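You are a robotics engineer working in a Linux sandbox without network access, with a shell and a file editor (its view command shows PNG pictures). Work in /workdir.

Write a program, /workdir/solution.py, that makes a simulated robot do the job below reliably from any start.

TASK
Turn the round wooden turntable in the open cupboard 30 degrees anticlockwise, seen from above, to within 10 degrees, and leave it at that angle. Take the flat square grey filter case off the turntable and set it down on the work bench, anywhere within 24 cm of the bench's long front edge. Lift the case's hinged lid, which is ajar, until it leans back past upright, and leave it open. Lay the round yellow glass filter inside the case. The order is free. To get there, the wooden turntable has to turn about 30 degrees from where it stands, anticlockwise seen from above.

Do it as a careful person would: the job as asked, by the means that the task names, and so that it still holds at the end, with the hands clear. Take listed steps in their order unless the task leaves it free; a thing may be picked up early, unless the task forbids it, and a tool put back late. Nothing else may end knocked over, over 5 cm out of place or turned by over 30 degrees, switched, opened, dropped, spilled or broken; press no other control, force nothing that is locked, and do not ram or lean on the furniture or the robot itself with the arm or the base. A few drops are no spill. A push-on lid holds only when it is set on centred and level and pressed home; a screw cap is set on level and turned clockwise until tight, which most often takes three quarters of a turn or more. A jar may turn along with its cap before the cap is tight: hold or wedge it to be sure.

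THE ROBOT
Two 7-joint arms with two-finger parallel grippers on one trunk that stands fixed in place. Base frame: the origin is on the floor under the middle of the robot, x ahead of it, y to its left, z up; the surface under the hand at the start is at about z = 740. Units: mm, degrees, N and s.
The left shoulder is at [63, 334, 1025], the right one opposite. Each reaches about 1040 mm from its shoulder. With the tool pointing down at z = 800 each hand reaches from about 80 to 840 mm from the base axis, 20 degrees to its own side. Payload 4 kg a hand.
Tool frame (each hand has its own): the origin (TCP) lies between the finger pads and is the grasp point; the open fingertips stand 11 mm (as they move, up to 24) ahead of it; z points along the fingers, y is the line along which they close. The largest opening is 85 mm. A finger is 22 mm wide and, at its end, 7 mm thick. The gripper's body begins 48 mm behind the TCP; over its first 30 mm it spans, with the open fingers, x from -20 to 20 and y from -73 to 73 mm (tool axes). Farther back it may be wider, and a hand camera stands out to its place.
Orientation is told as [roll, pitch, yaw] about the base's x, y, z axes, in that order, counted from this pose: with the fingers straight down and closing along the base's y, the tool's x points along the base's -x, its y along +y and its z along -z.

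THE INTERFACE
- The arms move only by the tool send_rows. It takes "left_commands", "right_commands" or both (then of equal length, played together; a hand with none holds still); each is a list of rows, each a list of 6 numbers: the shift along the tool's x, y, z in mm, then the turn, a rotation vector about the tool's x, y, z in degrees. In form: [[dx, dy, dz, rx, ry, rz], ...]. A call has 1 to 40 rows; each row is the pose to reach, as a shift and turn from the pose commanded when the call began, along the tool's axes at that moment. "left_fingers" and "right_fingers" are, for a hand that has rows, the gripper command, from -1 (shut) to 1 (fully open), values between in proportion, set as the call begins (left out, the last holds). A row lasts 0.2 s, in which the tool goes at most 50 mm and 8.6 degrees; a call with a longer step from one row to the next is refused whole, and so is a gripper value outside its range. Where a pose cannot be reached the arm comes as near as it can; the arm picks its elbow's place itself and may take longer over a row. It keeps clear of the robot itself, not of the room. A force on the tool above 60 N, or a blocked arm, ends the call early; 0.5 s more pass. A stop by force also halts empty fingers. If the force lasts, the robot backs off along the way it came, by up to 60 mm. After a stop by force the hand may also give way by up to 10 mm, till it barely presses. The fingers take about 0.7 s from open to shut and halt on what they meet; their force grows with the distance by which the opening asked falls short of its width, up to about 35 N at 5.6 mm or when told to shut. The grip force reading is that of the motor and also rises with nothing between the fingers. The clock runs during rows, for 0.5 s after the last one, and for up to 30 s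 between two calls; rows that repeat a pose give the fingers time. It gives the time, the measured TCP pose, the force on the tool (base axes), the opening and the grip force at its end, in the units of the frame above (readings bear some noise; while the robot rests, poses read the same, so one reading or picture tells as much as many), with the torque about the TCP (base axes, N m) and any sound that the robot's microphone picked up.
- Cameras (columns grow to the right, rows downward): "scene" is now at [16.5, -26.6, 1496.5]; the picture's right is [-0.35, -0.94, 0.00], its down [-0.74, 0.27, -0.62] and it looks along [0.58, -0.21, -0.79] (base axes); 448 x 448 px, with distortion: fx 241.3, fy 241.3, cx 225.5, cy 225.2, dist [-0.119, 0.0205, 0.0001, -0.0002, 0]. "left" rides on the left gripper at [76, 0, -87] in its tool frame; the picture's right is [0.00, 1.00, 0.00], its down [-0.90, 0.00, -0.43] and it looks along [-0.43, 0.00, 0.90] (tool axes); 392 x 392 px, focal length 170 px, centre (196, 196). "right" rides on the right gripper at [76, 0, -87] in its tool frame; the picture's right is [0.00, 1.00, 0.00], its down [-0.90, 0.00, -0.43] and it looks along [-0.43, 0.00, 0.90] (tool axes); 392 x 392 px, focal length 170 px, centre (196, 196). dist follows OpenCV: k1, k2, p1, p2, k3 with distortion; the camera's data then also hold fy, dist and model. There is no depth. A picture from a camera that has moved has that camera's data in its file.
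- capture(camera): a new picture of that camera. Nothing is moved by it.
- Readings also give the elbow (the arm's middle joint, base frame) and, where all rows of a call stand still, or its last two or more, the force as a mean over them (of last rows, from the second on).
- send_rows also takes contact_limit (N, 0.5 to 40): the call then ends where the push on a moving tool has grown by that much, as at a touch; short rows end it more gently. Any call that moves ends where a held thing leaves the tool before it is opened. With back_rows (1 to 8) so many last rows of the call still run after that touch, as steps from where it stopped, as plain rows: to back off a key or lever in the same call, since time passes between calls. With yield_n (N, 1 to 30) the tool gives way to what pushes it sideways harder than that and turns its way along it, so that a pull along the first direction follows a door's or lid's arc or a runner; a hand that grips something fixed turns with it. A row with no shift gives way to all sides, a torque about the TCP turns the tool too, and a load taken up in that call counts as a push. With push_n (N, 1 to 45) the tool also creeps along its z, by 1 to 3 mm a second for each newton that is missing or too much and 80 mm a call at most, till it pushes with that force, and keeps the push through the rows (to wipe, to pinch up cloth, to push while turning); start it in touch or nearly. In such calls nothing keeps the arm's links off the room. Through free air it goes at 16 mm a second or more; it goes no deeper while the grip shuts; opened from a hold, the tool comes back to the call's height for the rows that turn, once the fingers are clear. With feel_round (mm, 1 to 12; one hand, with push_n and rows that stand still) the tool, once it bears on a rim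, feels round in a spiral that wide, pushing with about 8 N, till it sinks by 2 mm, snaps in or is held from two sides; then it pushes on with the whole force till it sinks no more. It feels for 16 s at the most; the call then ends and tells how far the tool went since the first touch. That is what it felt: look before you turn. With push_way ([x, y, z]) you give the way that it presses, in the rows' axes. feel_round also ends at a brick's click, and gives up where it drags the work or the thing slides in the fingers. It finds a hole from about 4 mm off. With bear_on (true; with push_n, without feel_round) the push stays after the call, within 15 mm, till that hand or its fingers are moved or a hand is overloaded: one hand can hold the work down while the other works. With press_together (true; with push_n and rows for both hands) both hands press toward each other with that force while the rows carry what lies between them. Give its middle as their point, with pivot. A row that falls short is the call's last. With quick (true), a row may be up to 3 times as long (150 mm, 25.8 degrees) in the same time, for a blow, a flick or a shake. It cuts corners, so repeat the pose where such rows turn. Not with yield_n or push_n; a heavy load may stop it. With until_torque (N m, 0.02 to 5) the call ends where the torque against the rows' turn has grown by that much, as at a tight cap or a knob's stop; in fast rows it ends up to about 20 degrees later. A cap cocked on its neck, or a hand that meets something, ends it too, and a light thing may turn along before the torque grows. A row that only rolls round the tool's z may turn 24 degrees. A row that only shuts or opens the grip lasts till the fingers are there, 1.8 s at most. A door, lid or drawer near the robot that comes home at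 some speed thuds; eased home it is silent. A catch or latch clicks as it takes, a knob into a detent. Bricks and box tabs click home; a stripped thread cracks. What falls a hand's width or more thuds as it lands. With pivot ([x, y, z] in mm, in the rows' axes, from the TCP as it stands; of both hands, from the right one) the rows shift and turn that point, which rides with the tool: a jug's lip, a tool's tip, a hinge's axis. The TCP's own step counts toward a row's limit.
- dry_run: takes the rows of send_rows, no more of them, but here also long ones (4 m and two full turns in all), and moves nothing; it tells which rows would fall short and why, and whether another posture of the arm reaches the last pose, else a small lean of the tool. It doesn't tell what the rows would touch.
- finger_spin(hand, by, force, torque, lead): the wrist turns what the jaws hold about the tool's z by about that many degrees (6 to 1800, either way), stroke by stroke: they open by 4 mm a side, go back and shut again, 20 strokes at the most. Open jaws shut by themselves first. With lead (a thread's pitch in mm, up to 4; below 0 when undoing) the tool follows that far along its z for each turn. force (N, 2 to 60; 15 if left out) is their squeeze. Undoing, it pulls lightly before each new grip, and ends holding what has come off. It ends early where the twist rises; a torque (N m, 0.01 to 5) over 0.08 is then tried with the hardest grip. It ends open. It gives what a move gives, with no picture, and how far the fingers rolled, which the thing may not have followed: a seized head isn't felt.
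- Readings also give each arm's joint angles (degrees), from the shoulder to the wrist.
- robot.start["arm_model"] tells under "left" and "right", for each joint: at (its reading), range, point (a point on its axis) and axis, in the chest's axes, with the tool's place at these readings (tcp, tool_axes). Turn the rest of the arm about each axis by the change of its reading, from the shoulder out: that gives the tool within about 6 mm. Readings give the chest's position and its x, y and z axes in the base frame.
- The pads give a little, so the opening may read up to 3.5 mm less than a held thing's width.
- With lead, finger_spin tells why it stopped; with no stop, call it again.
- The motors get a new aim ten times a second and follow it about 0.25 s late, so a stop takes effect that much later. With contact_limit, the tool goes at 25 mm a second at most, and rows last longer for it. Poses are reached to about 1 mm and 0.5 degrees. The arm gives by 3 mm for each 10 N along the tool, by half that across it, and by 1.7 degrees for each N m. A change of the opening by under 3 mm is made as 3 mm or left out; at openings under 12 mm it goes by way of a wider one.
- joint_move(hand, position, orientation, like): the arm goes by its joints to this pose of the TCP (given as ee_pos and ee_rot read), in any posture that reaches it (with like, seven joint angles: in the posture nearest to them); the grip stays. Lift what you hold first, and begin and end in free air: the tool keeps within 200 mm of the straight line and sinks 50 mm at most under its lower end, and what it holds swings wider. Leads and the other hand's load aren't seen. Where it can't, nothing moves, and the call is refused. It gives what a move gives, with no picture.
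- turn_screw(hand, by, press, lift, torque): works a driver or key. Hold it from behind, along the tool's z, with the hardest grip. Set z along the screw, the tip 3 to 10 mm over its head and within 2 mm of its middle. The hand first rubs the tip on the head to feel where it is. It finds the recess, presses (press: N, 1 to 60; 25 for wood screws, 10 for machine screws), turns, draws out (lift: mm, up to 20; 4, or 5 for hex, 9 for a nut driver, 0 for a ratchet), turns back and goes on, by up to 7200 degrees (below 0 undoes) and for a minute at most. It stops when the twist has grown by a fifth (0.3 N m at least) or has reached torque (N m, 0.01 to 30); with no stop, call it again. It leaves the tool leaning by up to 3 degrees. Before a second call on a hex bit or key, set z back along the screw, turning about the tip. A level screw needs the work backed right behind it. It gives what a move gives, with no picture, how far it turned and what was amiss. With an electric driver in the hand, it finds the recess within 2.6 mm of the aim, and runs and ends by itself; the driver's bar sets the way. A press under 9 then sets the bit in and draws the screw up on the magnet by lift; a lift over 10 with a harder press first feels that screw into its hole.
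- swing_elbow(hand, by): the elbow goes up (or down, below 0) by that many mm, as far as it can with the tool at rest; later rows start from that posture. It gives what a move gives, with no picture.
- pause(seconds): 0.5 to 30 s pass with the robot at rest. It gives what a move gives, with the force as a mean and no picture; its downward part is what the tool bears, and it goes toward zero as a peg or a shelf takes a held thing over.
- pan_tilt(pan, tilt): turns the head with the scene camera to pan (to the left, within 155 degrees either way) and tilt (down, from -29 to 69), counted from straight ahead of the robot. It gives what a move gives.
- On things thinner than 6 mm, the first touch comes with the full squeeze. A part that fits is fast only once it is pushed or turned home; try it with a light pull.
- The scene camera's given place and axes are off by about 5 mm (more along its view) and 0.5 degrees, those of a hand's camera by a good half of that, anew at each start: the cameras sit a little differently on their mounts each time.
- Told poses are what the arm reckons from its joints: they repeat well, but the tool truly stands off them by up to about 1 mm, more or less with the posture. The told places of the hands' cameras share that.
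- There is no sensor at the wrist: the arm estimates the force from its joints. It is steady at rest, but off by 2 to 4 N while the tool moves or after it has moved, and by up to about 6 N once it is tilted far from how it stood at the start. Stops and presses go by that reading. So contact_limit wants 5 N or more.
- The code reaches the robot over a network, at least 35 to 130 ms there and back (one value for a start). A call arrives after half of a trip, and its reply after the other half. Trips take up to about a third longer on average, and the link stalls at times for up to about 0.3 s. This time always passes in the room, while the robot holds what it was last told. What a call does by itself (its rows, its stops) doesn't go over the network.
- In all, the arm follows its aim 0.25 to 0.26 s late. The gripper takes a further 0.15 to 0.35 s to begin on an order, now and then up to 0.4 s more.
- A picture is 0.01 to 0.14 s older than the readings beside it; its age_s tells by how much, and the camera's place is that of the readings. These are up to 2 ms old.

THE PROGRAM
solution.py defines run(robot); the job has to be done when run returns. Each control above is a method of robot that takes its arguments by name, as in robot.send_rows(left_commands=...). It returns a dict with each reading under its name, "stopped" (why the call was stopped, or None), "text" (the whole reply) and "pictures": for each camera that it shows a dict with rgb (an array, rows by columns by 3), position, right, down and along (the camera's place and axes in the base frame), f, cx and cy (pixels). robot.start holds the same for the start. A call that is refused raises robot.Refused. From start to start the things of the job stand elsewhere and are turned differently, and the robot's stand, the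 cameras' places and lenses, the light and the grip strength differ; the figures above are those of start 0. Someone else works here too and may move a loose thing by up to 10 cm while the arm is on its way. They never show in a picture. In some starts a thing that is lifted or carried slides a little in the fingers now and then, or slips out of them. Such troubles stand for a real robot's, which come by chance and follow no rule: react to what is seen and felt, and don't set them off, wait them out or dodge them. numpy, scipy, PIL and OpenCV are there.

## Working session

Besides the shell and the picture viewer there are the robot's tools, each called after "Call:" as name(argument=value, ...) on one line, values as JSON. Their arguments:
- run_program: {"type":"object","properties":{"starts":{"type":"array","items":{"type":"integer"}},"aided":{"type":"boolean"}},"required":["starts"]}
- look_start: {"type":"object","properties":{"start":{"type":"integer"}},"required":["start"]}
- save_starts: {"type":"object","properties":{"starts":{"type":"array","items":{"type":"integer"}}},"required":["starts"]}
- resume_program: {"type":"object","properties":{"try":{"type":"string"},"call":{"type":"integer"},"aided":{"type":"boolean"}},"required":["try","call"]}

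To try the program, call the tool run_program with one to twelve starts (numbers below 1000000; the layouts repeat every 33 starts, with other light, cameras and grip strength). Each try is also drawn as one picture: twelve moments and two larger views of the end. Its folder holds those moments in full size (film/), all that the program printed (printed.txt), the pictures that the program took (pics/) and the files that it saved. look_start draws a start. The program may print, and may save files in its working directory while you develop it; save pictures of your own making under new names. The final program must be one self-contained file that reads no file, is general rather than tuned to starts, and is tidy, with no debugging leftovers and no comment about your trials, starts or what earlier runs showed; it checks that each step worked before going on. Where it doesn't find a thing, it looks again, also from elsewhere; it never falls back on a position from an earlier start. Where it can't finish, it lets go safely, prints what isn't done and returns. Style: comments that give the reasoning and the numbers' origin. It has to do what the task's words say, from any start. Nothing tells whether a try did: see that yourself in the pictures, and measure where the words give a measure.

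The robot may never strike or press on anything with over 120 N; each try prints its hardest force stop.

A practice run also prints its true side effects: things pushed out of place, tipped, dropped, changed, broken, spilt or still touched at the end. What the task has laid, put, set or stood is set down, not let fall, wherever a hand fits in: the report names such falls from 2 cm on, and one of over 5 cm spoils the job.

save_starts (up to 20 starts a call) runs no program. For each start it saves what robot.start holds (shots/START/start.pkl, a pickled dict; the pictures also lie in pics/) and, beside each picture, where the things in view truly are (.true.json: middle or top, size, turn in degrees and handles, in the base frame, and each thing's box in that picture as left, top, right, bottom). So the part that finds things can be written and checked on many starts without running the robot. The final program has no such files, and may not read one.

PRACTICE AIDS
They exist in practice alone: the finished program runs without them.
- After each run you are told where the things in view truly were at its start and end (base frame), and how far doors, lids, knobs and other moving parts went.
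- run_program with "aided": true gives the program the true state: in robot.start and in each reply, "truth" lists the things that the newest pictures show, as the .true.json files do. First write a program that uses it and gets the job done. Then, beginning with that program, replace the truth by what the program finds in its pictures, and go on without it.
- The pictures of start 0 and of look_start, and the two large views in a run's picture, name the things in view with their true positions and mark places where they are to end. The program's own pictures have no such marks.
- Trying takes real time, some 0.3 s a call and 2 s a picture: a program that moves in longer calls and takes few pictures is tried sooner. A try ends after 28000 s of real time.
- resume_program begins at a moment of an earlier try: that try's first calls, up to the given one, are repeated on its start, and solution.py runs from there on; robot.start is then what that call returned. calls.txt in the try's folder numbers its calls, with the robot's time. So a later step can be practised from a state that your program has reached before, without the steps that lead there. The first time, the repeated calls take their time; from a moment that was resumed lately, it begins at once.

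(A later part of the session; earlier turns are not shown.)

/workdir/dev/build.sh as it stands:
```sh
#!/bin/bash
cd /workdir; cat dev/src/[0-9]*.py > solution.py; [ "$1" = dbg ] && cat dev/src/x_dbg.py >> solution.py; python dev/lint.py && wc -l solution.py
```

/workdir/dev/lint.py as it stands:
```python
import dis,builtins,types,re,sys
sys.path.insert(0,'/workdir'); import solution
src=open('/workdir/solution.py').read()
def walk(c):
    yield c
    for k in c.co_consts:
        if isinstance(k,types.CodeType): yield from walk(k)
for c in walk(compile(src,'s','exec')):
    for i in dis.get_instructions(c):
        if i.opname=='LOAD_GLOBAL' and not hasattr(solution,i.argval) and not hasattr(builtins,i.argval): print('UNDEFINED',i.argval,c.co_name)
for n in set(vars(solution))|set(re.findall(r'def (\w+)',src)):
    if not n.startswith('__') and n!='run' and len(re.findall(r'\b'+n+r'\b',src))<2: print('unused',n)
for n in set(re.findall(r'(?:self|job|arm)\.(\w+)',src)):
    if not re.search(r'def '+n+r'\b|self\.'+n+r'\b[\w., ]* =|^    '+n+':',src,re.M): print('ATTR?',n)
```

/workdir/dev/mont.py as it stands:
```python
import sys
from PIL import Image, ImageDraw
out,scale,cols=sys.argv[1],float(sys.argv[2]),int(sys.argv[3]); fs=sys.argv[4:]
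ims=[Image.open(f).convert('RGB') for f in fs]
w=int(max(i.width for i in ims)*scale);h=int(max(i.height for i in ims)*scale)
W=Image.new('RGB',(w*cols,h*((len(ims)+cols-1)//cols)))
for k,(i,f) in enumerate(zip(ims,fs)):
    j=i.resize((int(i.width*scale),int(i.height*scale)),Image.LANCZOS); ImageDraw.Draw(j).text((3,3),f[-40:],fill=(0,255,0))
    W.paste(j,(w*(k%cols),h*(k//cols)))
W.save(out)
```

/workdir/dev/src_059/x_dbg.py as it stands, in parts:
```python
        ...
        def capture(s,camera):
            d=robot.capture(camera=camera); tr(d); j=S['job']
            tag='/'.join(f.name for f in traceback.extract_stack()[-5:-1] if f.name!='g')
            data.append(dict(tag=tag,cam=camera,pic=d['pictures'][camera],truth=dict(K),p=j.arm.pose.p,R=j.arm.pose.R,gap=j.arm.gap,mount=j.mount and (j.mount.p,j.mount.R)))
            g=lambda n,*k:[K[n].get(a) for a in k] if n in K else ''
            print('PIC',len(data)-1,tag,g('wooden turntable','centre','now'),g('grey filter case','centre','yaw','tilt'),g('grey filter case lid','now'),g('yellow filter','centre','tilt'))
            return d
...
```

```bash
cd /workdir && cat dev/src/30_things.py | sed -n 1,179p
```

```text
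# ---------------------------------------------------------------------------------------
# Finding things
# ---------------------------------------------------------------------------------------

def camera_mount(view, tool):
    """The hand camera's pose in the tool's frame, from where it sees the open pads.

    The told place is some millimetres out, which is more than the fingers have to spare
    beside the tray's wall. Also gives how well the pads' outline fitted.
    """
    tip, root, half = tip_lead(FULL_GAP), tip_lead(FULL_GAP) - 35.4, 10.4   # as the pads show
    outline = []
    for side in (-1, 1):
        face, rubber, back = side * (FULL_GAP / 2 + np.array([0, 1.9, 7.3]))
        outline += [strokes([(half, rubber, tip), (half, rubber, root)], 2.5),
                    strokes([(half, back, tip), (half, back, root)], 2.5),
                    strokes([(half, face, tip), (-half, face, tip), (-half, face, root)], 2.5),
                    strokes([(half, face, tip), (half, back, tip)], 1.2),
                    strokes([(half, rubber, root), (half, back, root)], 1.0)]
    outline = np.concatenate(outline)
    seen = view.pose.inverse() @ tool
    points, directions = seen.place(outline[:, 0]), outline[:, 1] @ tool.R.T

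    def score(x, blur=0.0):     # x: shift along the camera's axes, roll about its view
        moved = points @ spin(x[:, 3:] * UP).transpose(0, 2, 1) + x[:, None, :3]
        return view.edge_strength(view.pose.place(moved), directions, blur).mean(axis=1)

    rough, _ = maximise(lambda x: score(x, 1.5), np.zeros(4), [4, 4, 4, 0.1], rounds=8, crowd=1000)
    x, fit = maximise(score, rough, [0.6, 0.6, 0.6, 0.3])
    return (Pose(x[:3], spin(x[3] * UP)) @ seen).inverse(), fit


def hidden(points, eye, low, high):
    """Which points a box hides from the eye; all in the box's frame."""
    toward = eye - points + 1e-9
    a, b = (np.add(low, 0.2) - points) / toward, (np.subtract(high, 0.2) - points) / toward
    return np.maximum(np.minimum(a, b).max(axis=-1), 0) < np.maximum(a, b).min(axis=-1)


def case_outline(case, view, spacing):
    """The case's edges that a view shows.

    Gives points with directions (in the tray's or the lid's frame), which of them belong to
    the lid, and their shares of the outline's length in the picture. The sizes are those
    that show in pictures: the rim is too thin for two edges and counts as one.
    """
    outer, rim, front, top, under = 46.8, 45.2, 94.3, 1.75, -1.25
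    tray = np.r_[oblong(-rim, rim, rim, TRAY_HIGH, spacing), oblong(-outer, outer, outer, 0, spacing)]
    label = oblong(30.0, 61.3, 34.4, top, spacing)
    tab = strokes([(front, -11.5, top), (102, -11.5, top), (102, 11.5, top), (front, 11.5, top)], spacing)
    outline = np.r_[tray, oblong(-0.5, front, outer, top, spacing),
                    oblong(-0.5, front, outer, under, spacing), label, tab]
    on_lid = np.arange(len(outline)) >= len(tray)
    blocks = [(case.lid_pose, (-0.5, -outer, under), (front, outer, top)),
              (case.pose, (-outer, -outer, 0), (outer, outer, WALL))]
    blocks += [(case.pose @ upright([0, 0, 0], side), (rim, -outer, 0), (outer, outer, TRAY_HIGH))
               for side in (0, 90, 180, 270)]
    (points,), (directions,) = place_outline(outline, on_lid, case, np.zeros((1, 4)))
    shown = ~np.any([hidden(frame.local(points), frame.local(view.pose.p), *corners)
                     for frame, *corners in blocks], axis=0)
    outline, on_lid, points, directions = outline[shown], on_lid[shown], points[shown], directions[shown]
    # Edges that fall on each other in the picture, as those of a lid seen edge-on, count once.
    pixels = view.project(points) @ [1, 1j]
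    pieces = spacing * (view.project(points + directions) @ [1, 1j] - pixels) + 1e-6
    apart = (pixels[:, None] - pixels) / pieces         # along and across each piece, in its lengths
    overlap = np.maximum(1 - np.abs(apart.real), 0) * np.exp(-(apart.imag * np.abs(pieces) / 1.7) ** 2)
    pictured = view.covers(points)                      # up to 40 % may lie outside the picture
    length = pictured * np.abs(pieces) / overlap.sum(axis=1)
    return outline, on_lid, length / (length.sum() + 1e-6) * min(pictured.mean() / 0.6, 1)


def place_outline(outline, on_lid, case, changes):
    """An outline in the base frame for many changes of the case: in x, y, facing and lid angle."""
    tray = spin(changes[:, 2:3] * UP) @ case.pose.R
    lid = tray @ spin(-(case.lid + changes[:, 3:]) * Y)
    flat = outline.reshape(-1, 3)
    both = np.where(np.repeat(on_lid, 2)[:, None], flat @ lid.transpose(0, 2, 1), flat @ tray.transpose(0, 2, 1))
    origin = (case.pose.p + changes[:, :2] @ [X, Y])[:, None] + on_lid[:, None] * (tray @ HINGE)[:, None]
    return both[:, ::2] + origin, both[:, 1::2]


def fit_case(view, case, reach=3.0):
    """The case's pose near a guess (some `reach` mm and degrees off), and how well it fits."""
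    spread = reach * np.array([1, 1, 1, not case.upturned]) + 1e-6
    for blur, spacing, share in ((1.2, 7.0, 1.0), (0.0, 3.5, 0.3)):
        outline, on_lid, weight = case_outline(case, view, spacing)

        def strength(changes):
            return view.edge_strength(*place_outline(outline, on_lid, case, changes), blur)

        x, _ = maximise(lambda x: strength(x) @ weight, np.zeros(4), share * spread, rounds=12, crowd=200)
        case = Case(case.pose.turned(x[2] * UP, case.pose.p).shifted(x[:2] @ [X, Y]), case.lid + x[3])
    # On edge and seen from above, the case is little more than parallel lines. They count only if
    # they end with it: one length further along, a true case fits by less than 0.2.
    along = np.r_[2 * TRAY_HALF * np.cross(case.pose.R[:, 2], UP), 0]
    shown = np.minimum(strength(np.outer([0, 1, -1], along)), 1)    # strong edges must not make up for missing ones
    fit, *further = shown @ weight
    return case, fit - case.on_edge * max(max(further) - 0.2, 0)


def search_case(view, places, rests, expected=None):
    """The best fit of the case as expected, or resting at one of the places and facing any way."""
    middle = places.mean(axis=0)
    shifts = (places - middle)[:, None]
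    wood = max(np.percentile(view.sample(view.warmth, places[None]), 70), 0.1)
    grey = np.clip(3 - 3.5 * view.warmth / wood, 0, 1)
    border = oblong(-38, 38, 38, 0, 25)[:, 0]       # clear of the edges, and of a filter in the tray

    def greyness(case, shifts):
        parts = case.pose.place(border + WALL * UP), case.lid_pose.place(border + TRAY_HALF * X)
        return np.array([view.sample(grey, points + shifts).mean(axis=1) for points in parts])

    def best_place(facing, rest):
        case = rest.put(middle, facing)
        outline, on_lid, weight = case_outline(case, view, 20.0)
        points, directions = place_outline(outline, on_lid, case, np.zeros((1, 4)))
        score = (np.minimum(view.edge_strength(points + shifts, directions, 1.2), 1.0) @ weight
                 + 0.4 * greyness(case, shifts).mean(axis=0))
        return rest.put(places[score.argmax()], facing), score.max()

    guesses, found = [expected] if expected else [], []
    for rest in rests:
        ranked = sorted((best_place(facing, rest) for facing in range(0, 360, 8)), key=itemgetter(1))
        guesses += [case for case, _ in ranked[-max(8 // len(rests), 3):]]
    for case, fit in (fit_case(view, guess, 4.0) for guess in guesses):
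        possible = norm((places - case.pose.p)[:, :2]).min() < 12 and -5 < case.lid < 130
        # Edges round bare wood are no case, however well they fit. A true tray is over 0.9 grey;
        # of a true lid, three quarters may lie outside the picture.
        grey_tray, grey_lid = greyness(case, np.zeros((1, 1, 3)))[:, 0]
        found.append((case, possible * fit * min(1, 0.2 + grey_tray, 0.8 + grey_lid)))
    # An open tray by itself passes for a shut case, so a fit that also explains a raised lid goes first.
    return max(found, key=lambda pair: pair[1] + 0.001 * min(pair[0].lid, 60))


def fit_turntable(view, guess, reach):
    """The middle of the turntable's top near a guess, and how well its outline fits."""
    around, rounding = np.arange(0, 360, 3.0), 2.0
    core = guess + (TABLE_RADIUS - rounding) * heading(around) - TABLE_THICK / 2 * UP
    directions = heading(around + 90)
    # The outline is where lines of sight graze the rounded rim: on top behind, below in front.
    outward = unit(np.cross(core - view.pose.p, directions))
    rim = core + rounding * outward + (TABLE_THICK / 2 - rounding) * np.sign(outward) * UP

    def score(x, blur=0.0):
        points = rim + np.c_[x, 0 * x[:, 0]][:, None]
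        within, without = (view.sample(view.warmth, points + out * heading(around)) for out in (-8, 8))
        return (view.edge_strength(points, directions, blur) + 3 * np.minimum(within - without, 0.25)).mean(axis=1)

    rough, _ = maximise(lambda x: score(x, 1.0), [0, 0], [reach, reach], rounds=6, crowd=1000)
    x, fit = maximise(score, rough, [1.5, 1.5], rounds=8)
    return guess + [*x, 0], fit


def find_turntable(view):
    """The turntable anywhere at its height: a disc of its size, warmer in colour than all else."""
    places = grid(np.arange(400, 1300, 10), np.arange(-800, 800, 10), BENCH_Z + TABLE_OVER_BENCH)
    wood = np.clip(view.sample(view.warmth, places) - 0.35, 0, 0.15)     # midway from bench to turntable
    disc = cv2.getStructuringElement(cv2.MORPH_ELLIPSE, (33, 33)).astype(np.float32)    # in cells of 10 mm
    return fit_turntable(view, places.reshape(-1, 3)[cv2.filter2D(wood, -1, disc).argmax()], 35)


def grain_direction(view, top, case=None):
    """The azimuth of the turntable's grain, which tells how far it has turned, and how clearly it shows."""
    steps = np.arange(-150.0, 150.0, 1.5)
    places = top + grid(steps, steps, 0)
    wood = np.log(view.sample(view.rgb[..., :2].sum(axis=2), places) + 20)
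    bare = norm(places - top) < 140
    if case:    # tray and lid, each with a margin of about a centimetre
        for frame, half, high in ((case.pose, 55, 20), (case.lid_pose @ upright(TRAY_HALF * X, 0), 60, 5)):
            bare &= ~hidden(frame.local(places), frame.local(view.pose.p), (-half, -half, -5), (half, half, high))
    streaks = np.clip(wood - blurred(wood, 5), -0.1, 0.1)[bare]
    # Summed along the right direction the streaks add up; along any other they cancel.
    azimuths = np.arange(0, 180, 0.5)
    across = (places - top)[bare] @ heading(azimuths + 90).T
    power = [(np.bincount(((row + 150) / 2).astype(int), streaks) ** 2).sum() for row in across.T]
    power = ndimage.gaussian_filter1d(power, 1.5, mode="wrap")
    return azimuths[power.argmax()], power.max() / np.median(power)
```

```bash
cd /workdir && dev/build.sh dbg; P=runs/061_start294/pics; python dev/mont.py v/f294.png 0.8 4 $P/054_right.png $P/060_right.png $P/074_right.png $P/087_right.png $P/099_right.png $P/106_right.png $P/118_right.png $P/125_right.png $P/131_right.png $P/142_right.png $P/155_right.png $P/159_right.png $P/177_right.png $P/196_right.png $P/207_right.png $P/220_right.png
```

```text
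ATTR? pop
ATTR? get
1806 solution.py
```

View /workdir/v/f294.png

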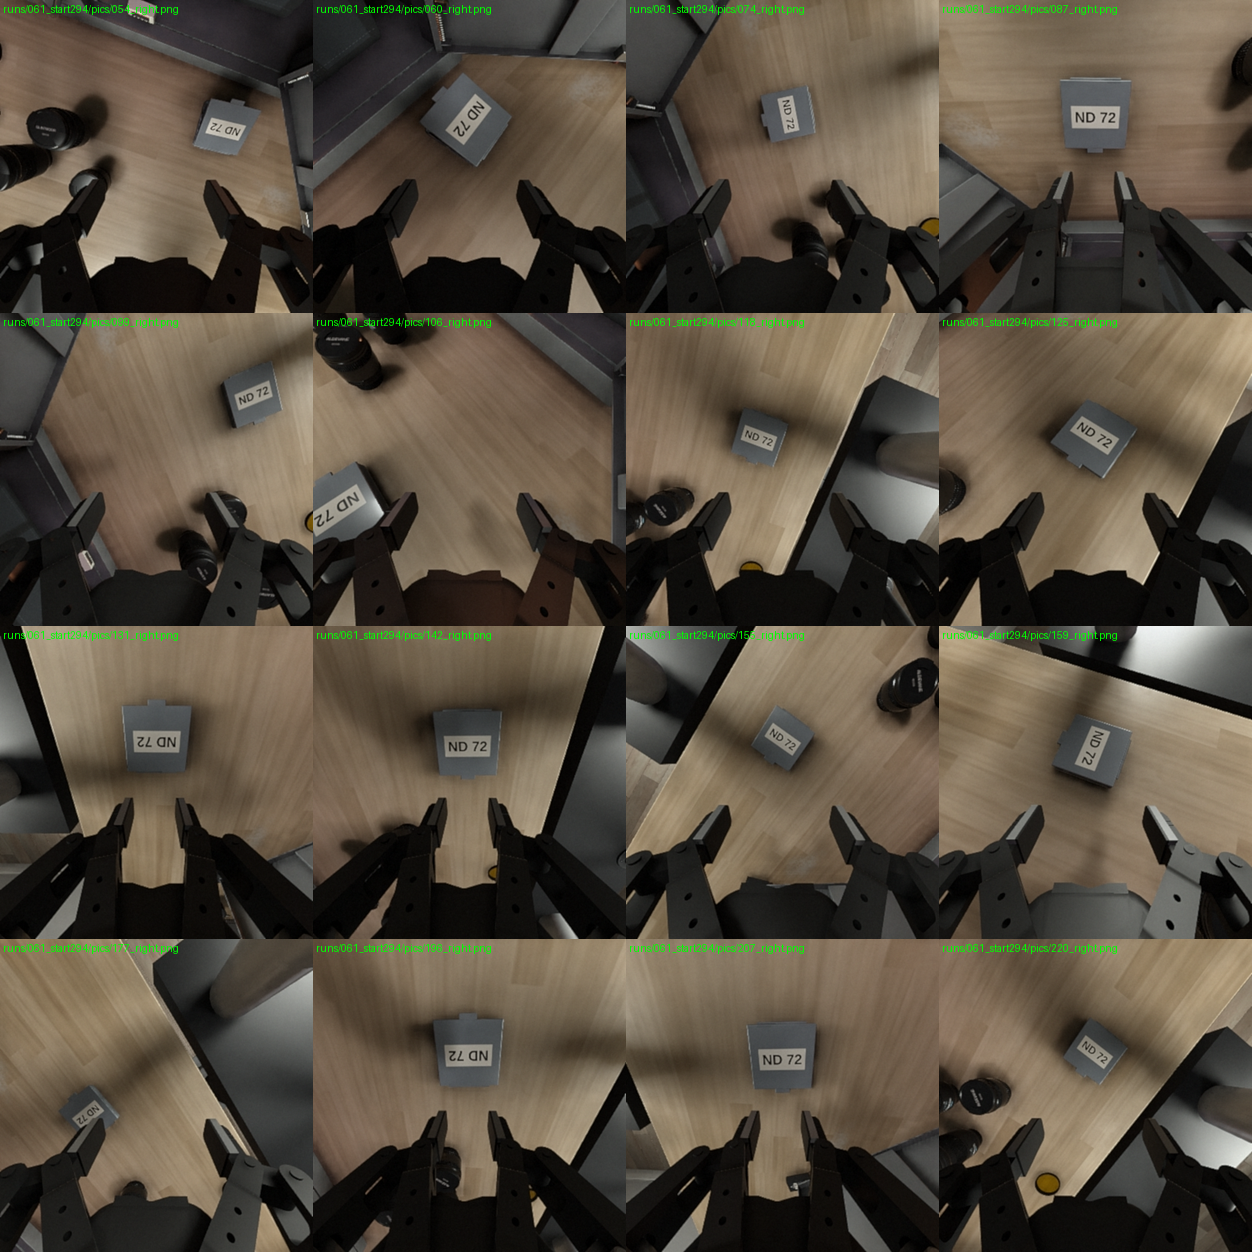

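Call:
run_program(starts=[294], aided=true)

```text
start 294: the program ran to its end; ended at 362 s after 145 calls; force stops 0; side effects: none; picture: runs/062_start294/film.png
truly, at the start (base frame, mm): wooden turntable middle [910.0, -190.0, 973.0], turned to -0.0 degrees (shut 0.0, open 360.0); grey filter case middle [834.0, -85.0, 990.0], turned -135.0 degrees; bench front strip top [315.0, 0.0, 740.0], turned -90.0 degrees; grey filter case lid middle [838.0, -88.0, 1020.0], turned to 24.6 degrees (shut 0.0, open 125.0); yellow filter middle [268.0, 68.0, 743.0], turned -86.0 degrees; grey filter case top [835.0, -85.0, 986.0], turned -135.0 degrees; wide-angle lens front cap middle [482.0, 68.0, 841.0], turned -70.0 degrees; cupboard wing latch middle [540.0, -545.0, 1172.0], turned to 90.0 degrees (shut 0.0, open 90.0); wide-angle lens focus ring middle [482.0, 68.0, 804.0], turned to 0.0 degrees (shut 0.0, open 120.0); wide-angle lens middle [482.0, 68.0, 792.0], turned -70.0 degrees; ultra-wide lens front cap middle [480.0, -70.0, 799.0], turned -115.0 degrees
truly, at the end (base frame, mm): wooden turntable middle [910.0, -190.0, 973.0], turned to 30.3 degrees (shut 0.0, open 360.0); grey filter case middle [355.0, -251.0, 747.0], turned -179.0 degrees; bench front strip top [315.0, 0.0, 740.0], turned -90.0 degrees; grey filter case lid middle [356.0, -325.0, 797.0], turned to 118.8 degrees (shut 0.0, open 125.0); yellow filter middle [355.0, -253.0, 747.0], turned -85.0 degrees; grey filter case top [355.0, -252.0, 743.0], turned -179.0 degrees; ultra-wide lens front cap middle [480.0, -70.0, 799.0], turned -115.0 degrees; ultra-wide lens focus ring middle [480.0, -70.0, 787.0], turned to 0.0 degrees (shut 0.0, open 120.0); ultra-wide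 lens middle [480.0, -70.0, 771.0], turned -115.0 degrees; ultra-wide lens aperture ring middle [480.0, -70.0, 760.0], turned to 0.0 degrees (shut 0.0, open 51.0); right cupboard door middle [646.0, -455.0, 990.0], turned to 128.0 degrees (shut 0.0, open 128.0); cupboard wing latch middle [540.0, -545.0, 1172.0], turned to 90.0 degrees (shut 0.0, open 90.0); wide-angle lens front cap middle [482.0, 68.0, 841.0], turned -70.0 degrees; reportage lens front cap middle [572.0, 0.0, 829.0], turned -82.0 degrees; wide-angle lens focus ring middle [482.0, 68.0, 804.0], turned to 0.0 degrees (shut 0.0, open 120.0); reportage lens focus ring middle [572.0, 0.0, 799.0], turned to 0.0 degrees (shut 0.0, open 120.0)
truly, parts that move: wooden turntable turns from 0 (shut) to 360 (open) degrees: -0 at the start, -0 to 30.3 on the way, 30.3 at the end; grey filter case lid turns from 0 (shut) to 125 (open) degrees: 24.6 at the start, 17.4 to 118.8 on the way, 118.8 at the end; cupboard wing latch turns from 0 (shut) to 90 (open) degrees: 90 at the start, 90 to 90 on the way, 90 at the end; wide-angle lens focus ring turns from 0 (shut) to 120 (open) degrees: 0 at the start, 0 to 0 on the way, 0 at the end; right cupboard door turns from 0 (shut) to 128 (open) degrees: 128 at the start, 128 to 128 on the way, 128 at the end; telephoto lens aperture ring turns from 0 (shut) to 51 (open) degrees: 0 at the start, 0 to 0 on the way, 0 at the end; telephoto lens focus ring turns from 0 (shut) to 120 (open) degrees: 0 at the start, 0 to 0 on the way, 0 at the end; portrait lens focus ring turns from 0 (shut) to 120 (open) degrees: 0 at the start, 0 to 0 on the way, 0 at the end
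setting the case on the bench: stopped in row 16 (right hand): the held thing left the tool; the commanded pose is now the measured one
Done: turntable at 30 degrees, lid at 124 degrees.
```

```bash
cd /workdir && cat > solution.py <<'E'
def run(robot):
    def show(tag,d):
        print(tag,d.get('clock'),d.get('right_ee_pos'),d.get('right_finger_gap'),d.get('sound'),d.get('stopped'))
        for t in d.get('truth',[]):
            if 'filter case' in t['name']: print('   ',{k:v for k,v in t.items() if k in('name','centre','yaw','tilt','now')})
    show('start',robot.start); print(robot.start['text'][:600])
    show('cap',robot.capture(camera='right'))
E
sed -n 135,200p runs/061_start294/calls.txt | tr '\n' ';'; sed -n 60,273p dev/src/50_arm.py
```

```text
135 467.7 s send_rows;136 469.3 s send_rows;137 471.2 s send_rows;138 473.8 s joint_move;139 476.5 s joint_move;140 479.2 s joint_move;141 482.0 s joint_move;142 482.1 s capture;143 508.9 s joint_move;144 508.9 s capture;145 535.7 s joint_move;146 538.1 s joint_move;147 538.2 s capture;148 544.6 s joint_move;149 547.8 s joint_move;150 551.0 s joint_move;151 554.2 s joint_move;152 554.3 s capture;153 559.4 s send_rows;154 562.4 s joint_move;155 565.5 s joint_move;156 568.6 s joint_move;157 571.7 s joint_move;158 571.8 s capture;159 573.3 s send_rows;160 575.7 s send_rows;161 577.3 s send_rows;162 578.6 s send_rows;163 580.0 s send_rows;164 581.6 s send_rows;165 585.6 s joint_move;166 588.2 s joint_move;167 591.1 s joint_move;168 593.9 s joint_move;169 594.0 s capture;170 595.6 s send_rows;171 598.0 s send_rows;172 599.6 s send_rows;173 601.0 s send_rows;174 609.5 s send_rows;175 610.7 s send_rows;176 612.1 s send_rows;177 613.7 s send_rows;178 615.2 s send_rows;179 617.1 s joint_move;180 619.0 s joint_move;181 619.1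 s capture;182 640.1 s joint_move;183 643.1 s joint_move;184 645.8 s joint_move;185 645.9 s capture;186 652.1 s joint_move;187 655.1 s joint_move;188 658.1 s joint_move;189 658.2 s capture;190 663.8 s joint_move;191 666.7 s joint_move;192 669.4 s joint_move;193 669.5 s capture;194 675.4 s send_rows;195 678.9 s joint_move;196 681.4 s joint_move;197 684.0 s joint_move;198 685.8 s joint_move;199 686.0 s capture;200 687.3 s send_rows;

@dataclass
class Plan:
    """A way for the tool, the posture and opening to begin it with, and the room to spare."""
    way: list
    posture: np.ndarray
    gap: float
    spare: float


class Arm:
    """One arm: readings, plans that keep clear of the room, and moves."""

    def __init__(self, robot, side, room):
        self.robot, self.side, self.room = robot, side, room
        self.kinematics = Kinematics(robot.start, side)
        self.reading = robot.start
        self.random = np.random.default_rng(0)

    @property
    def pose(self):
        turn = Rotation.from_euler("xyz", self.reading[self.side + "_ee_rot"], degrees=True)
        return Pose(np.array(self.reading[self.side + "_ee_pos"], float), turn.as_matrix() @ TOOL_DOWN)

    @property
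    def posture(self):
        return np.array(self.reading[self.side + "_joint angles"], float)

    @property
    def gap(self):
        return self.reading[self.side + "_finger_gap"]

    def solids(self):
        """This arm as an obstacle for the other one."""
        p, _, joints, _ = self.kinematics.forward(self.posture[None])
        chain = [*joints[0, [0, 1, 3, 5]], p[0]]
        return [rod(a, b, 90) for a, b in zip(chain, chain[1:])]

    # ----- planning

    def hand_clearance(self, p, R, gap, touching, load):
        """Least distance of hand and load from the room; fingers and load may be at `touching`."""
        def distance(balls, names):
            centres = balls[:, :3] @ R.transpose(0, 2, 1) + p[:, None]
            return (self.room.distance(centres, names) - balls[:, 3]).min(axis=1)

        return np.minimum(distance(HAND_BALLS, self.room),
                          distance(np.r_[finger_balls(gap), load], set(self.room) - set(touching)))

    def clearance(self, q, gap, touching=(), load=NO_LOAD):
        """The same for the whole arm in some postures."""
        p, R, joints, _ = self.kinematics.forward(q)
        shoulder, elbow, wrist = joints[:, 1], joints[:, 3], joints[:, 5]
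        links = np.stack([shoulder + s * (elbow - shoulder) for s in (0.6, 0.8, 1.0)]
                         + [elbow + s * (wrist - elbow) for s in (0.2, 0.4, 0.6, 0.8)], axis=1)
        return np.minimum((self.room.distance(links) - LINK_RADII).min(axis=1),
                          self.hand_clearance(p, R, gap, touching, load))

    def forecast(self, q, way, gap, touching, load):
        """Those of some postures from which rows can follow a way, with their room and comfort."""
        kin, first = self.kinematics, q
        spare, comfort = np.full(len(q), 1e3), np.zeros(len(q))
        poses = [way[0]] + subdivided(way, 25, 8)
        for pose in poses:
            if not len(q):
                break
            q, miss, agility = kin.toward(q, pose, 3)
            # The real joints stray a few degrees from this forecast, hence the 6 degrees.
            to_stop = np.minimum(q - kin.low, kin.high - q).min(axis=1) - 6
            freedom = np.minimum(2 * to_stop, 600 * (agility - 0.04))
            spare = np.min([spare, self.clearance(q, gap, touching, load), freedom], axis=0)
            # With the wrist straight, small turns of the tool swing the whole arm.
            comfort += np.minimum(np.minimum(freedom, 1.5 * np.abs(q[:, 5])), 60) / len(poses)
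            keep = (miss < 3) & (spare > 0)
            q, first, spare, comfort = q[keep], first[keep], spare[keep], comfort[keep]
        return first, spare, comfort

    def can_follow(self, way, touching, load):
        """Whether rows can follow a way from the present posture."""
        return len(self.forecast(self.posture[None], [self.pose, *way], self.gap, touching, load)[0]) > 0

    def try_way(self, way, gap, touching, load):
        """The plan with the best posture for a way; None if there is none."""
        kin, places, axes = self.kinematics, np.array([pose.p for pose in way]), np.array([pose.R for pose in way])
        if self.hand_clearance(places, axes, gap, touching, load).min() <= 0:
            return None
        q = np.r_[self.posture + self.random.normal(0, 25, (60, 7)) * np.linspace(0, 1, 60)[:, None],
                  self.random.uniform(0.8 * kin.low, 0.8 * kin.high, (180, 7))]
        q = kin.toward(q, way[0], 25)[0]
        # The shoulder bent the other way gives the same shapes of the arm, after a long swing.
        q, spare, comfort = self.forecast(q[q[:, 1] > 0], way, gap, touching, load)
        if not len(q):
            return None
        # Room counts most; then a high elbow and a short trip from the present posture.
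        elbow = kin.forward(q)[2][:, 3, 2]
        best = np.argmax(np.minimum(spare, 30) + 0.3 * comfort + 0.03 * elbow - 0.06 * norm(q - self.posture))
        return Plan(way, q[best], gap, float(spare[best]))

    def plan(self, ways, gap, touching=(), load=NO_LOAD, enough=15.0):
        """The first of some ways that has enough room, else the roomiest; None if none will do."""
        best = None
        for way in ways:
            plan = self.try_way(way, gap, touching, load)
            if plan and (best is None or plan.spare > best.spare):
                best = plan
                if best.spare >= enough:
                    break
        return best

    def route(self, here, goal, straight):
        """Postures that lead from one posture to another through free air, by a detour if need be."""
        kin, ends = self.kinematics, np.array([here, goal])
        (end_places, end_axes, _, _), end_room = kin.forward(ends), self.clearance(ends, self.gap)
        share = np.linspace(0, 1, 16)[:, None]
        for spread in straight * [0, 6] + [12, 20, 20, 30, 30, 30, 45, 45, 45, 45, 70, 70]:
            count = 120 if spread else 1
            vias = here + np.sort(self.random.random((count, 2, 1)), axis=1) * (goal - here)
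            vias += self.random.normal(0, spread, (count, 1, 7)) + self.random.normal(0, spread / 2, vias.shape)
            stops = np.concatenate([np.tile(here, (count, 1, 1)), np.clip(vias, kin.low + 6, kin.high - 6),
                                    np.tile(goal, (count, 1, 1))], axis=1)
            q = (stops[:, :-1, None] + share * np.diff(stops, axis=1)[:, :, None]).reshape(-1, 7)
            p, R, _, _ = kin.forward(q)
            # 30 mm of room is wanted, less only near an end that has less itself.
            wanted = np.minimum((end_room - 4 + 0.15 * norm(p[:, None] - end_places)).min(axis=1), 30)
            # joint_move may refuse a leg that tips the fingers upward.
            downward = R[:, 2, 2] < max(end_axes[0, 2, 2], 0) + 0.08
            free = (downward & (self.clearance(q, self.gap) >= wanted)).reshape(count, -1).all(axis=1)
            if free.any():
                # The shortest for the tool, which also should tip as little as it can.
                track = np.c_[p, 300 * R[:, 2]].reshape(count, -1, 6)
                length = np.where(free, norm(np.diff(track, axis=1)).sum(axis=1), np.inf)
                return list(stops[length.argmin(), 1:]) if spread else [goal]
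        if here is RAISED or goal is RAISED:
            raise NoRoom
        return self.route(here, RAISED, straight) + self.route(RAISED, goal, straight)

    # ----- moving

    def travel(self, plan):
        """Go through free air to the beginning of a plan, with the plan's opening."""
        if plan is None:
            raise NoRoom
        if abs(self.gap - plan.gap) > 1.5:
            self.grip(plan.gap)
        for straight in (True, False, False, False):    # after a leg that failed, go another way
            stops, postures = self.route(self.posture, plan.posture, straight), []
            for a, b in zip([self.posture] + stops, stops):
                # Legs of 50 degrees keep the real way close to the one that was checked.
                postures += list(np.linspace(a, b, int(np.abs(b - a).max() / 50) + 2)[1:])
            places, axes, _, _ = self.kinematics.forward(np.array(postures))
            if all(map(self.joint_move, [*map(Pose, places[:-1], axes), plan.way[0]], postures)):
                return
        raise NoRoom

    def joint_move(self, pose, like):
        """One leg by the joints; False if it is refused or ends in quite another posture."""
        turn = pose.R @ TOOL_DOWN
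        yaw = azimuth_of(turn[:, 0])
        rest = spin(-yaw * UP) @ turn   # taken apart by hand, so that a level tool is no special case
        angles = [*np.degrees([np.arctan2(-rest[1, 2], rest[1, 1]), np.arctan2(-rest[2, 0], rest[0, 0])]), yaw]
        try:
            self.reading = self.robot.joint_move(hand=self.side, position=pose.p.tolist(),
                                                 orientation=[float(a) for a in angles], like=like.tolist())
        except self.robot.Refused:
            return False
        if self.reading["stopped"]:
            raise Trouble(self.reading["stopped"])
        return np.abs(self.posture - like).max() < 25

    def feel(self, way, step=25.0, turn_step=6.0, gap=None, **options):
        """Follow a way in rows; gives the reason if the arm stopped on it, else None."""
        poses = subdivided([self.pose, *way], step, turn_step)
        if gap is not None:
            options[self.side + "_fingers"] = float(min(2 * gap / FULL_GAP - 1, 1))
        for first in range(0, len(poses), 40):
            steps = [self.pose.inverse() @ pose for pose in poses[first:first + 40]]
            options[self.side + "_commands"] = [np.r_[s.p, spin_vector(s.R)].tolist() for s in steps]
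            self.reading = self.robot.send_rows(**options)
            if self.reading["stopped"]:
                return self.reading["stopped"]
        return None

    def follow(self, way, **options):
        """Follow a way to its end, or raise Trouble."""
        stopped = self.feel(way, **options)
        if stopped or norm(self.pose.p - way[-1].p) > 8:
            raise Trouble(stopped or "the arm fell short of its aim")

    def grip(self, gap):
        self.feel([self.pose], gap=gap)

    def holds(self, width):
        """Whether the shut fingers have a thing of this width between them; the pads give 3.5 mm."""
        return max(width - 4, 1) < self.gap < width + 4

    def expect_grip(self, width, what):
        if not self.holds(width):
            raise Trouble(f"the opening reads {self.gap} mm, which is not {what}")

    def lower(self, pose):
        """Let a load down to a pose by feel; gives how far above it the load came to rest."""
        for _ in range(3):      # the first touch may be that of a drooping edge
            self.feel([pose.shifted(-5 * UP)], step=4, contact_limit=5)
            if self.pose.p[2] - pose.p[2] < 3 or self.gap < 1:
                break
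        return self.pose.p[2] - pose.p[2]

    def withdraw(self, gap, distance, ceiling=np.inf):
        """Let go and back out along the fingers, which is how they came in."""
        self.grip(gap)
        self.feel([self.pose.backed(distance * k / 5, ceiling) for k in range(1, 6)])
```

Call:
resume_program(try="061_start294", call=65, aided=true)

```text
start 294: the program ran to its end; ended at 163 s after 1 calls; force stops 0; side effects: none; picture: runs/063_start294/film.png
truly, at the start (base frame, mm): wooden turntable middle [910.0, -190.0, 973.0], turned to -0.0 degrees (shut 0.0, open 360.0); grey filter case middle [834.0, -85.0, 990.0], turned -135.0 degrees; bench front strip top [315.0, 0.0, 740.0], turned -90.0 degrees; grey filter case lid middle [838.0, -88.0, 1020.0], turned to 24.6 degrees (shut 0.0, open 125.0); yellow filter middle [268.0, 68.0, 743.0], turned -86.0 degrees; grey filter case top [835.0, -85.0, 986.0], turned -135.0 degrees; wide-angle lens front cap middle [482.0, 68.0, 841.0], turned -70.0 degrees; cupboard wing latch middle [540.0, -545.0, 1172.0], turned to 90.0 degrees (shut 0.0, open 90.0); wide-angle lens focus ring middle [482.0, 68.0, 804.0], turned to 0.0 degrees (shut 0.0, open 120.0); wide-angle lens middle [482.0, 68.0, 792.0], turned -70.0 degrees; ultra-wide lens front cap middle [480.0, -70.0, 799.0], turned -115.0 degrees
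truly, at the end (base frame, mm): wooden turntable middle [910.0, -190.0, 973.0], turned to 29.4 degrees (shut 0.0, open 360.0); grey filter case middle [548.0, -280.0, 747.0], turned 88.0 degrees; bench front strip top [315.0, 0.0, 740.0], turned -90.0 degrees; grey filter case lid middle [548.0, -280.0, 759.0], turned to 2.6 degrees (shut 0.0, open 125.0); yellow filter middle [268.0, 68.0, 743.0], turned -86.0 degrees; grey filter case top [547.0, -279.0, 743.0], turned 88.0 degrees; right cupboard door middle [646.0, -455.0, 990.0], turned to 128.0 degrees (shut 0.0, open 128.0); ultra-wide lens front cap middle [480.0, -70.0, 799.0], turned -115.0 degrees; ultra-wide lens focus ring middle [480.0, -70.0, 787.0], turned to 0.0 degrees (shut 0.0, open 120.0); ultra-wide lens middle [480.0, -70.0, 771.0], turned -115.0 degrees; ultra-wide lens aperture ring middle [480.0, -70.0, 760.0], turned to 0.0 degrees (shut 0.0, open 51.0); rear lens cap middle [480.0, -70.0, 747.0], turned -115.0 degrees; reportage lens front cap middle [572.0, 0.0, 829.0], turned -82.0 degrees; reportage lens focus ring middle [572.0, 0.0, 799.0], turned to 0.0 degrees (shut 0.0, open 120.0); reportage lens middle [572.0, 0.0, 786.0], turned -82.0 degrees; camera battery middle [506.0, -591.0, 750.0], turned -70.0 degrees
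truly, parts that move: wooden turntable turns from 0 (shut) to 360 (open) degrees: -0 at the start, -0 to 29.4 on the way, 29.4 at the end; grey filter case lid turns from 0 (shut) to 125 (open) degrees: 24.6 at the start, 2.6 to 24.6 on the way, 2.6 at the end; cupboard wing latch turns from 0 (shut) to 90 (open) degrees: 90 at the start, 90 to 90 on the way, 90 at the end; wide-angle lens focus ring turns from 0 (shut) to 120 (open) degrees: 0 at the start, 0 to 0 on the way, 0 at the end; right cupboard door turns from 0 (shut) to 128 (open) degrees: 128 at the start, 128 to 128 on the way, 128 at the end; telephoto lens aperture ring turns from 0 (shut) to 51 (open) degrees: 0 at the start, 0 to 0 on the way, 0 at the end; telephoto lens focus ring turns from 0 (shut) to 120 (open) degrees: 0 at the start, 0 to 0 on the way, 0 at the end; portrait lens focus ring turns from 0 (shut) to 120 (open) degrees: 0 at the start, 0 to 0 on the way, 0 at the end
start 162.9 [589.0, -280.8, 877.2] 37.9 None None
    {'name': 'grey filter case', 'centre': [548.0, -280.0, 747.0], 'yaw': 88.0, 'tilt': 0}
    {'name': 'grey filter case lid', 'centre': [548.0, -280.0, 759.0], 'now': 2.6}
    {'name': 'grey filter case', 'yaw': 88.0}
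taken
cap None None None None None
    {'name': 'grey filter case', 'centre': [548.0, -280.0, 747.0], 'yaw': 88.0, 'tilt': 0}
    {'name': 'grey filter case lid', 'centre': [548.0, -280.0, 759.0], 'now': 2.6}
    {'name': 'grey filter case', 'yaw': 88.0}
```

Call:
resume_program(try="061_start294", call=69, aided=true)

```text
start 294: the program ran to its end; ended at 170 s after 1 calls; force stops 0; side effects: filter case lid is still touched; picture: runs/064_start294/film.png
truly, at the start (base frame, mm): wooden turntable middle [910.0, -190.0, 973.0], turned to -0.0 degrees (shut 0.0, open 360.0); grey filter case middle [834.0, -85.0, 990.0], turned -135.0 degrees; bench front strip top [315.0, 0.0, 740.0], turned -90.0 degrees; grey filter case lid middle [838.0, -88.0, 1020.0], turned to 24.6 degrees (shut 0.0, open 125.0); yellow filter middle [268.0, 68.0, 743.0], turned -86.0 degrees; grey filter case top [835.0, -85.0, 986.0], turned -135.0 degrees; wide-angle lens front cap middle [482.0, 68.0, 841.0], turned -70.0 degrees; cupboard wing latch middle [540.0, -545.0, 1172.0], turned to 90.0 degrees (shut 0.0, open 90.0); wide-angle lens focus ring middle [482.0, 68.0, 804.0], turned to 0.0 degrees (shut 0.0, open 120.0); wide-angle lens middle [482.0, 68.0, 792.0], turned -70.0 degrees; ultra-wide lens front cap middle [480.0, -70.0, 799.0], turned -115.0 degrees
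truly, at the end (base frame, mm): wooden turntable middle [910.0, -190.0, 973.0], turned to 29.4 degrees (shut 0.0, open 360.0); grey filter case middle [547.0, -279.0, 747.0], turned 88.0 degrees; bench front strip top [315.0, 0.0, 740.0], turned -90.0 degrees; grey filter case lid middle [547.0, -279.0, 759.0], turned to 2.6 degrees (shut 0.0, open 125.0); yellow filter middle [268.0, 68.0, 743.0], turned -86.0 degrees; grey filter case top [546.0, -279.0, 743.0], turned 88.0 degrees; ultra-wide lens middle [480.0, -70.0, 771.0], turned -115.0 degrees; ultra-wide lens focus ring middle [480.0, -70.0, 787.0], turned to 0.0 degrees (shut 0.0, open 120.0); ultra-wide lens front cap middle [480.0, -70.0, 799.0], turned -115.0 degrees; reportage lens middle [572.0, 0.0, 786.0], turned -82.0 degrees; reportage lens focus ring middle [572.0, 0.0, 799.0], turned to 0.0 degrees (shut 0.0, open 120.0); right cupboard door middle [646.0, -455.0, 990.0], turned to 128.0 degrees (shut 0.0, open 128.0); reportage lens front cap middle [572.0, 0.0, 829.0], turned -82.0 degrees; camera battery middle [506.0, -591.0, 750.0], turned -70.0 degrees; nylon gear bag middle [936.0, -158.0, 821.0]; wide-angle lens middle [482.0, 68.0, 792.0], turned -70.0 degrees
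truly, parts that move: wooden turntable turns from 0 (shut) to 360 (open) degrees: -0 at the start, -0 to 29.4 on the way, 29.4 at the end; grey filter case lid turns from 0 (shut) to 125 (open) degrees: 24.6 at the start, 2.6 to 24.6 on the way, 2.6 at the end; cupboard wing latch turns from 0 (shut) to 90 (open) degrees: 90 at the start, 90 to 90 on the way, 90 at the end; wide-angle lens focus ring turns from 0 (shut) to 120 (open) degrees: 0 at the start, 0 to 0 on the way, 0 at the end; right cupboard door turns from 0 (shut) to 128 (open) degrees: 128 at the start, 128 to 128 on the way, 128 at the end; ultra-wide lens focus ring turns from 0 (shut) to 120 (open) degrees: 0 at the start, 0 to 0 on the way, 0 at the end; ultra-wide lens aperture ring turns from 0 (shut) to 51 (open) degrees: 0 at the start, 0 to 0 on the way, 0 at the end; reportage lens focus ring turns from 0 (shut) to 120 (open) degrees: 0 at the start, 0 to 0 on the way, 0 at the end
start 169.7 [604.9, -280.3, 766.8] 23.7 None None
    {'name': 'grey filter case', 'centre': [546.0, -279.0, 747.0], 'yaw': 88.0, 'tilt': 0}
    {'name': 'grey filter case lid', 'centre': [547.0, -279.0, 759.0], 'now': 2.6}
    {'name': 'grey filter case', 'yaw': 88.0}
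clock: 169.7
left_ee_pos: [289.2, 603.5, 1209.0]
left_ee_rot: [-0.1, 0.1, 84.3]
left_wrist_force: [-0.6, -0.5, 0.8]
left_mean force: [-0.55, -0.44, 0.84]
left_torque: [0.08, 0.06, -0.08]
left_finger_gap: 85.3
left_grasp_force: 0.1
left_joint angles: [-23.0, 7.2, 33.3, 69.7, -4.2, 104.2, 150.8]
left_elbow: [109.0, 358.2, 1442.1]
right_ee_pos: [604.9, -280.3, 766.8]
right_ee_rot: [0.0, -2.1, -2.0]
right_wrist_force: [-0.6, 1.9, 0.9]
right_mean force: [-0.42, 2.03, 0.89]
right_torque: [-0.12, -0.28, 0.06]
right_finger_gap: 23.7
right_grasp_force: 35.1
right_joint angles: [-19.6, 59.3, -47.1, 85.8
cap None None None None None
    {'name': 'grey filter case', 'centre': [547.0, -279.0, 747.0], 'yaw': 88.0, 'tilt': 0}
    {'name': 'grey filter case lid', 'centre': [547.0, -279.0, 759.0], 'now': 2.6}
    {'name': 'grey filter case', 'yaw': 88.0}
```

Call:
resume_program(try="061_start294", call=70, aided=true)

```text
start 294: the program ran to its end; ended at 178 s after 1 calls; force stops 0; side effects: filter case lid is still touched; picture: runs/065_start294/film.png
truly, at the start (base frame, mm): wooden turntable middle [910.0, -190.0, 973.0], turned to -0.0 degrees (shut 0.0, open 360.0); grey filter case middle [834.0, -85.0, 990.0], turned -135.0 degrees; bench front strip top [315.0, 0.0, 740.0], turned -90.0 degrees; grey filter case lid middle [838.0, -88.0, 1020.0], turned to 24.6 degrees (shut 0.0, open 125.0); yellow filter middle [268.0, 68.0, 743.0], turned -86.0 degrees; grey filter case top [835.0, -85.0, 986.0], turned -135.0 degrees; wide-angle lens front cap middle [482.0, 68.0, 841.0], turned -70.0 degrees; cupboard wing latch middle [540.0, -545.0, 1172.0], turned to 90.0 degrees (shut 0.0, open 90.0); wide-angle lens focus ring middle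 [482.0, 68.0, 804.0], turned to 0.0 degrees (shut 0.0, open 120.0); wide-angle lens middle [482.0, 68.0, 792.0], turned -70.0 degrees; ultra-wide lens front cap middle [480.0, -70.0, 799.0], turned -115.0 degrees
truly, at the end (base frame, mm): wooden turntable middle [910.0, -190.0, 973.0], turned to 29.4 degrees (shut 0.0, open 360.0); grey filter case middle [354.0, -264.0, 774.0], turned -180.0 degrees; bench front strip top [315.0, 0.0, 740.0], turned -90.0 degrees; grey filter case lid middle [354.0, -269.0, 782.0], turned to 0.9 degrees (shut 0.0, open 125.0); yellow filter middle [268.0, 68.0, 743.0], turned -86.0 degrees; grey filter case top [354.0, -263.0, 770.0], turned -180.0 degrees; ultra-wide lens front cap middle [480.0, -70.0, 799.0], turned -115.0 degrees; ultra-wide lens focus ring middle [480.0, -70.0, 787.0], turned to 0.0 degrees (shut 0.0, open 120.0); ultra-wide lens middle [480.0, -70.0, 771.0], turned -115.0 degrees; ultra-wide lens aperture ring middle [480.0, -70.0, 760.0], turned to 0.0 degrees (shut 0.0, open 51.0); rear lens cap middle [480.0, -70.0, 747.0], turned -115.0 degrees; reportage lens front cap middle [572.0, 0.0, 829.0], turned -82.0 degrees; reportage lens focus ring middle [572.0, 0.0, 799.0], turned to 0.0 degrees (shut 0.0, open 120.0); reportage lens middle [572.0, 0.0, 786.0], turned -82.0 degrees; wide-angle lens focus ring middle [482.0, 68.0, 804.0], turned to 0.0 degrees (shut 0.0, open 120.0); wide-angle lens front cap middle [482.0, 68.0, 841.0], turned -70.0 degrees
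truly, parts that move: wooden turntable turns from 0 (shut) to 360 (open) degrees: -0 at the start, -0 to 29.4 on the way, 29.4 at the end; grey filter case lid turns from 0 (shut) to 125 (open) degrees: 24.6 at the start, 0.9 to 24.6 on the way, 0.9 at the end; cupboard wing latch turns from 0 (shut) to 90 (open) degrees: 90 at the start, 90 to 90 on the way, 90 at the end; wide-angle lens focus ring turns from 0 (shut) to 120 (open) degrees: 0 at the start, 0 to 0 on the way, 0 at the end; right cupboard door turns from 0 (shut) to 128 (open) degrees: 128 at the start, 128 to 128 on the way, 128 at the end; ultra-wide lens focus ring turns from 0 (shut) to 120 (open) degrees: 0 at the start, 0 to 0 on the way, 0 at the end; ultra-wide lens aperture ring turns from 0 (shut) to 51 (open) degrees: 0 at the start, 0 to 0 on the way, 0 at the end; reportage lens focus ring turns from 0 (shut) to 120 (open) degrees: 0 at the start, 0 to 0 on the way, 0 at the end
start 177.5 [354.9, -223.9, 819.1] 23.7 None None
    {'name': 'grey filter case', 'centre': [354.0, -264.0, 774.0], 'yaw': -180.0, 'tilt': 32}
    {'name': 'grey filter case lid', 'centre': [354.0, -270.0, 782.0], 'now': 0.9}
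    {'name': 'grey filter case', 'yaw': -180.0}
clock: 177.5
left_ee_pos: [289.3, 603.5, 1209.0]
left_ee_rot: [-0.1, 0.1, 84.3]
left_wrist_force: [-0.7, -0.6, 0.7]
left_torque: [0.21, -0.11, -0.21]
left_finger_gap: 85.3
left_grasp_force: 0.1
left_joint angles: [-23.1, 7.2, 33.3, 69.7, -4.2, 104.2, 150.8]
left_elbow: [109.0, 357.9, 1441.8]
right_ee_pos: [354.9, -223.9, 819.1]
right_ee_rot: [0.0, -33.2, 90.1]
right_wrist_force: [-1.1, 1.8, -0.2]
right_torque: [-0.36, -0.28, -0.12]
right_finger_gap: 23.7
right_grasp_force: 35.1
right_joint angles: [-59.3, 69.5, -81.5, 131.9, -117.9, -40.2, 31.4]
right_elbow: [250.9, -672.1, 1178.1]
right joint
cap None None None None None
    {'name': 'grey filter case', 'centre': [354.0, -264.0, 774.0], 'yaw': -180.0, 'tilt': 32}
    {'name': 'grey filter case lid', 'centre': [354.0, -270.0, 782.0], 'now': 0.9}
    {'name': 'grey filter case', 'yaw': -180.0}
```

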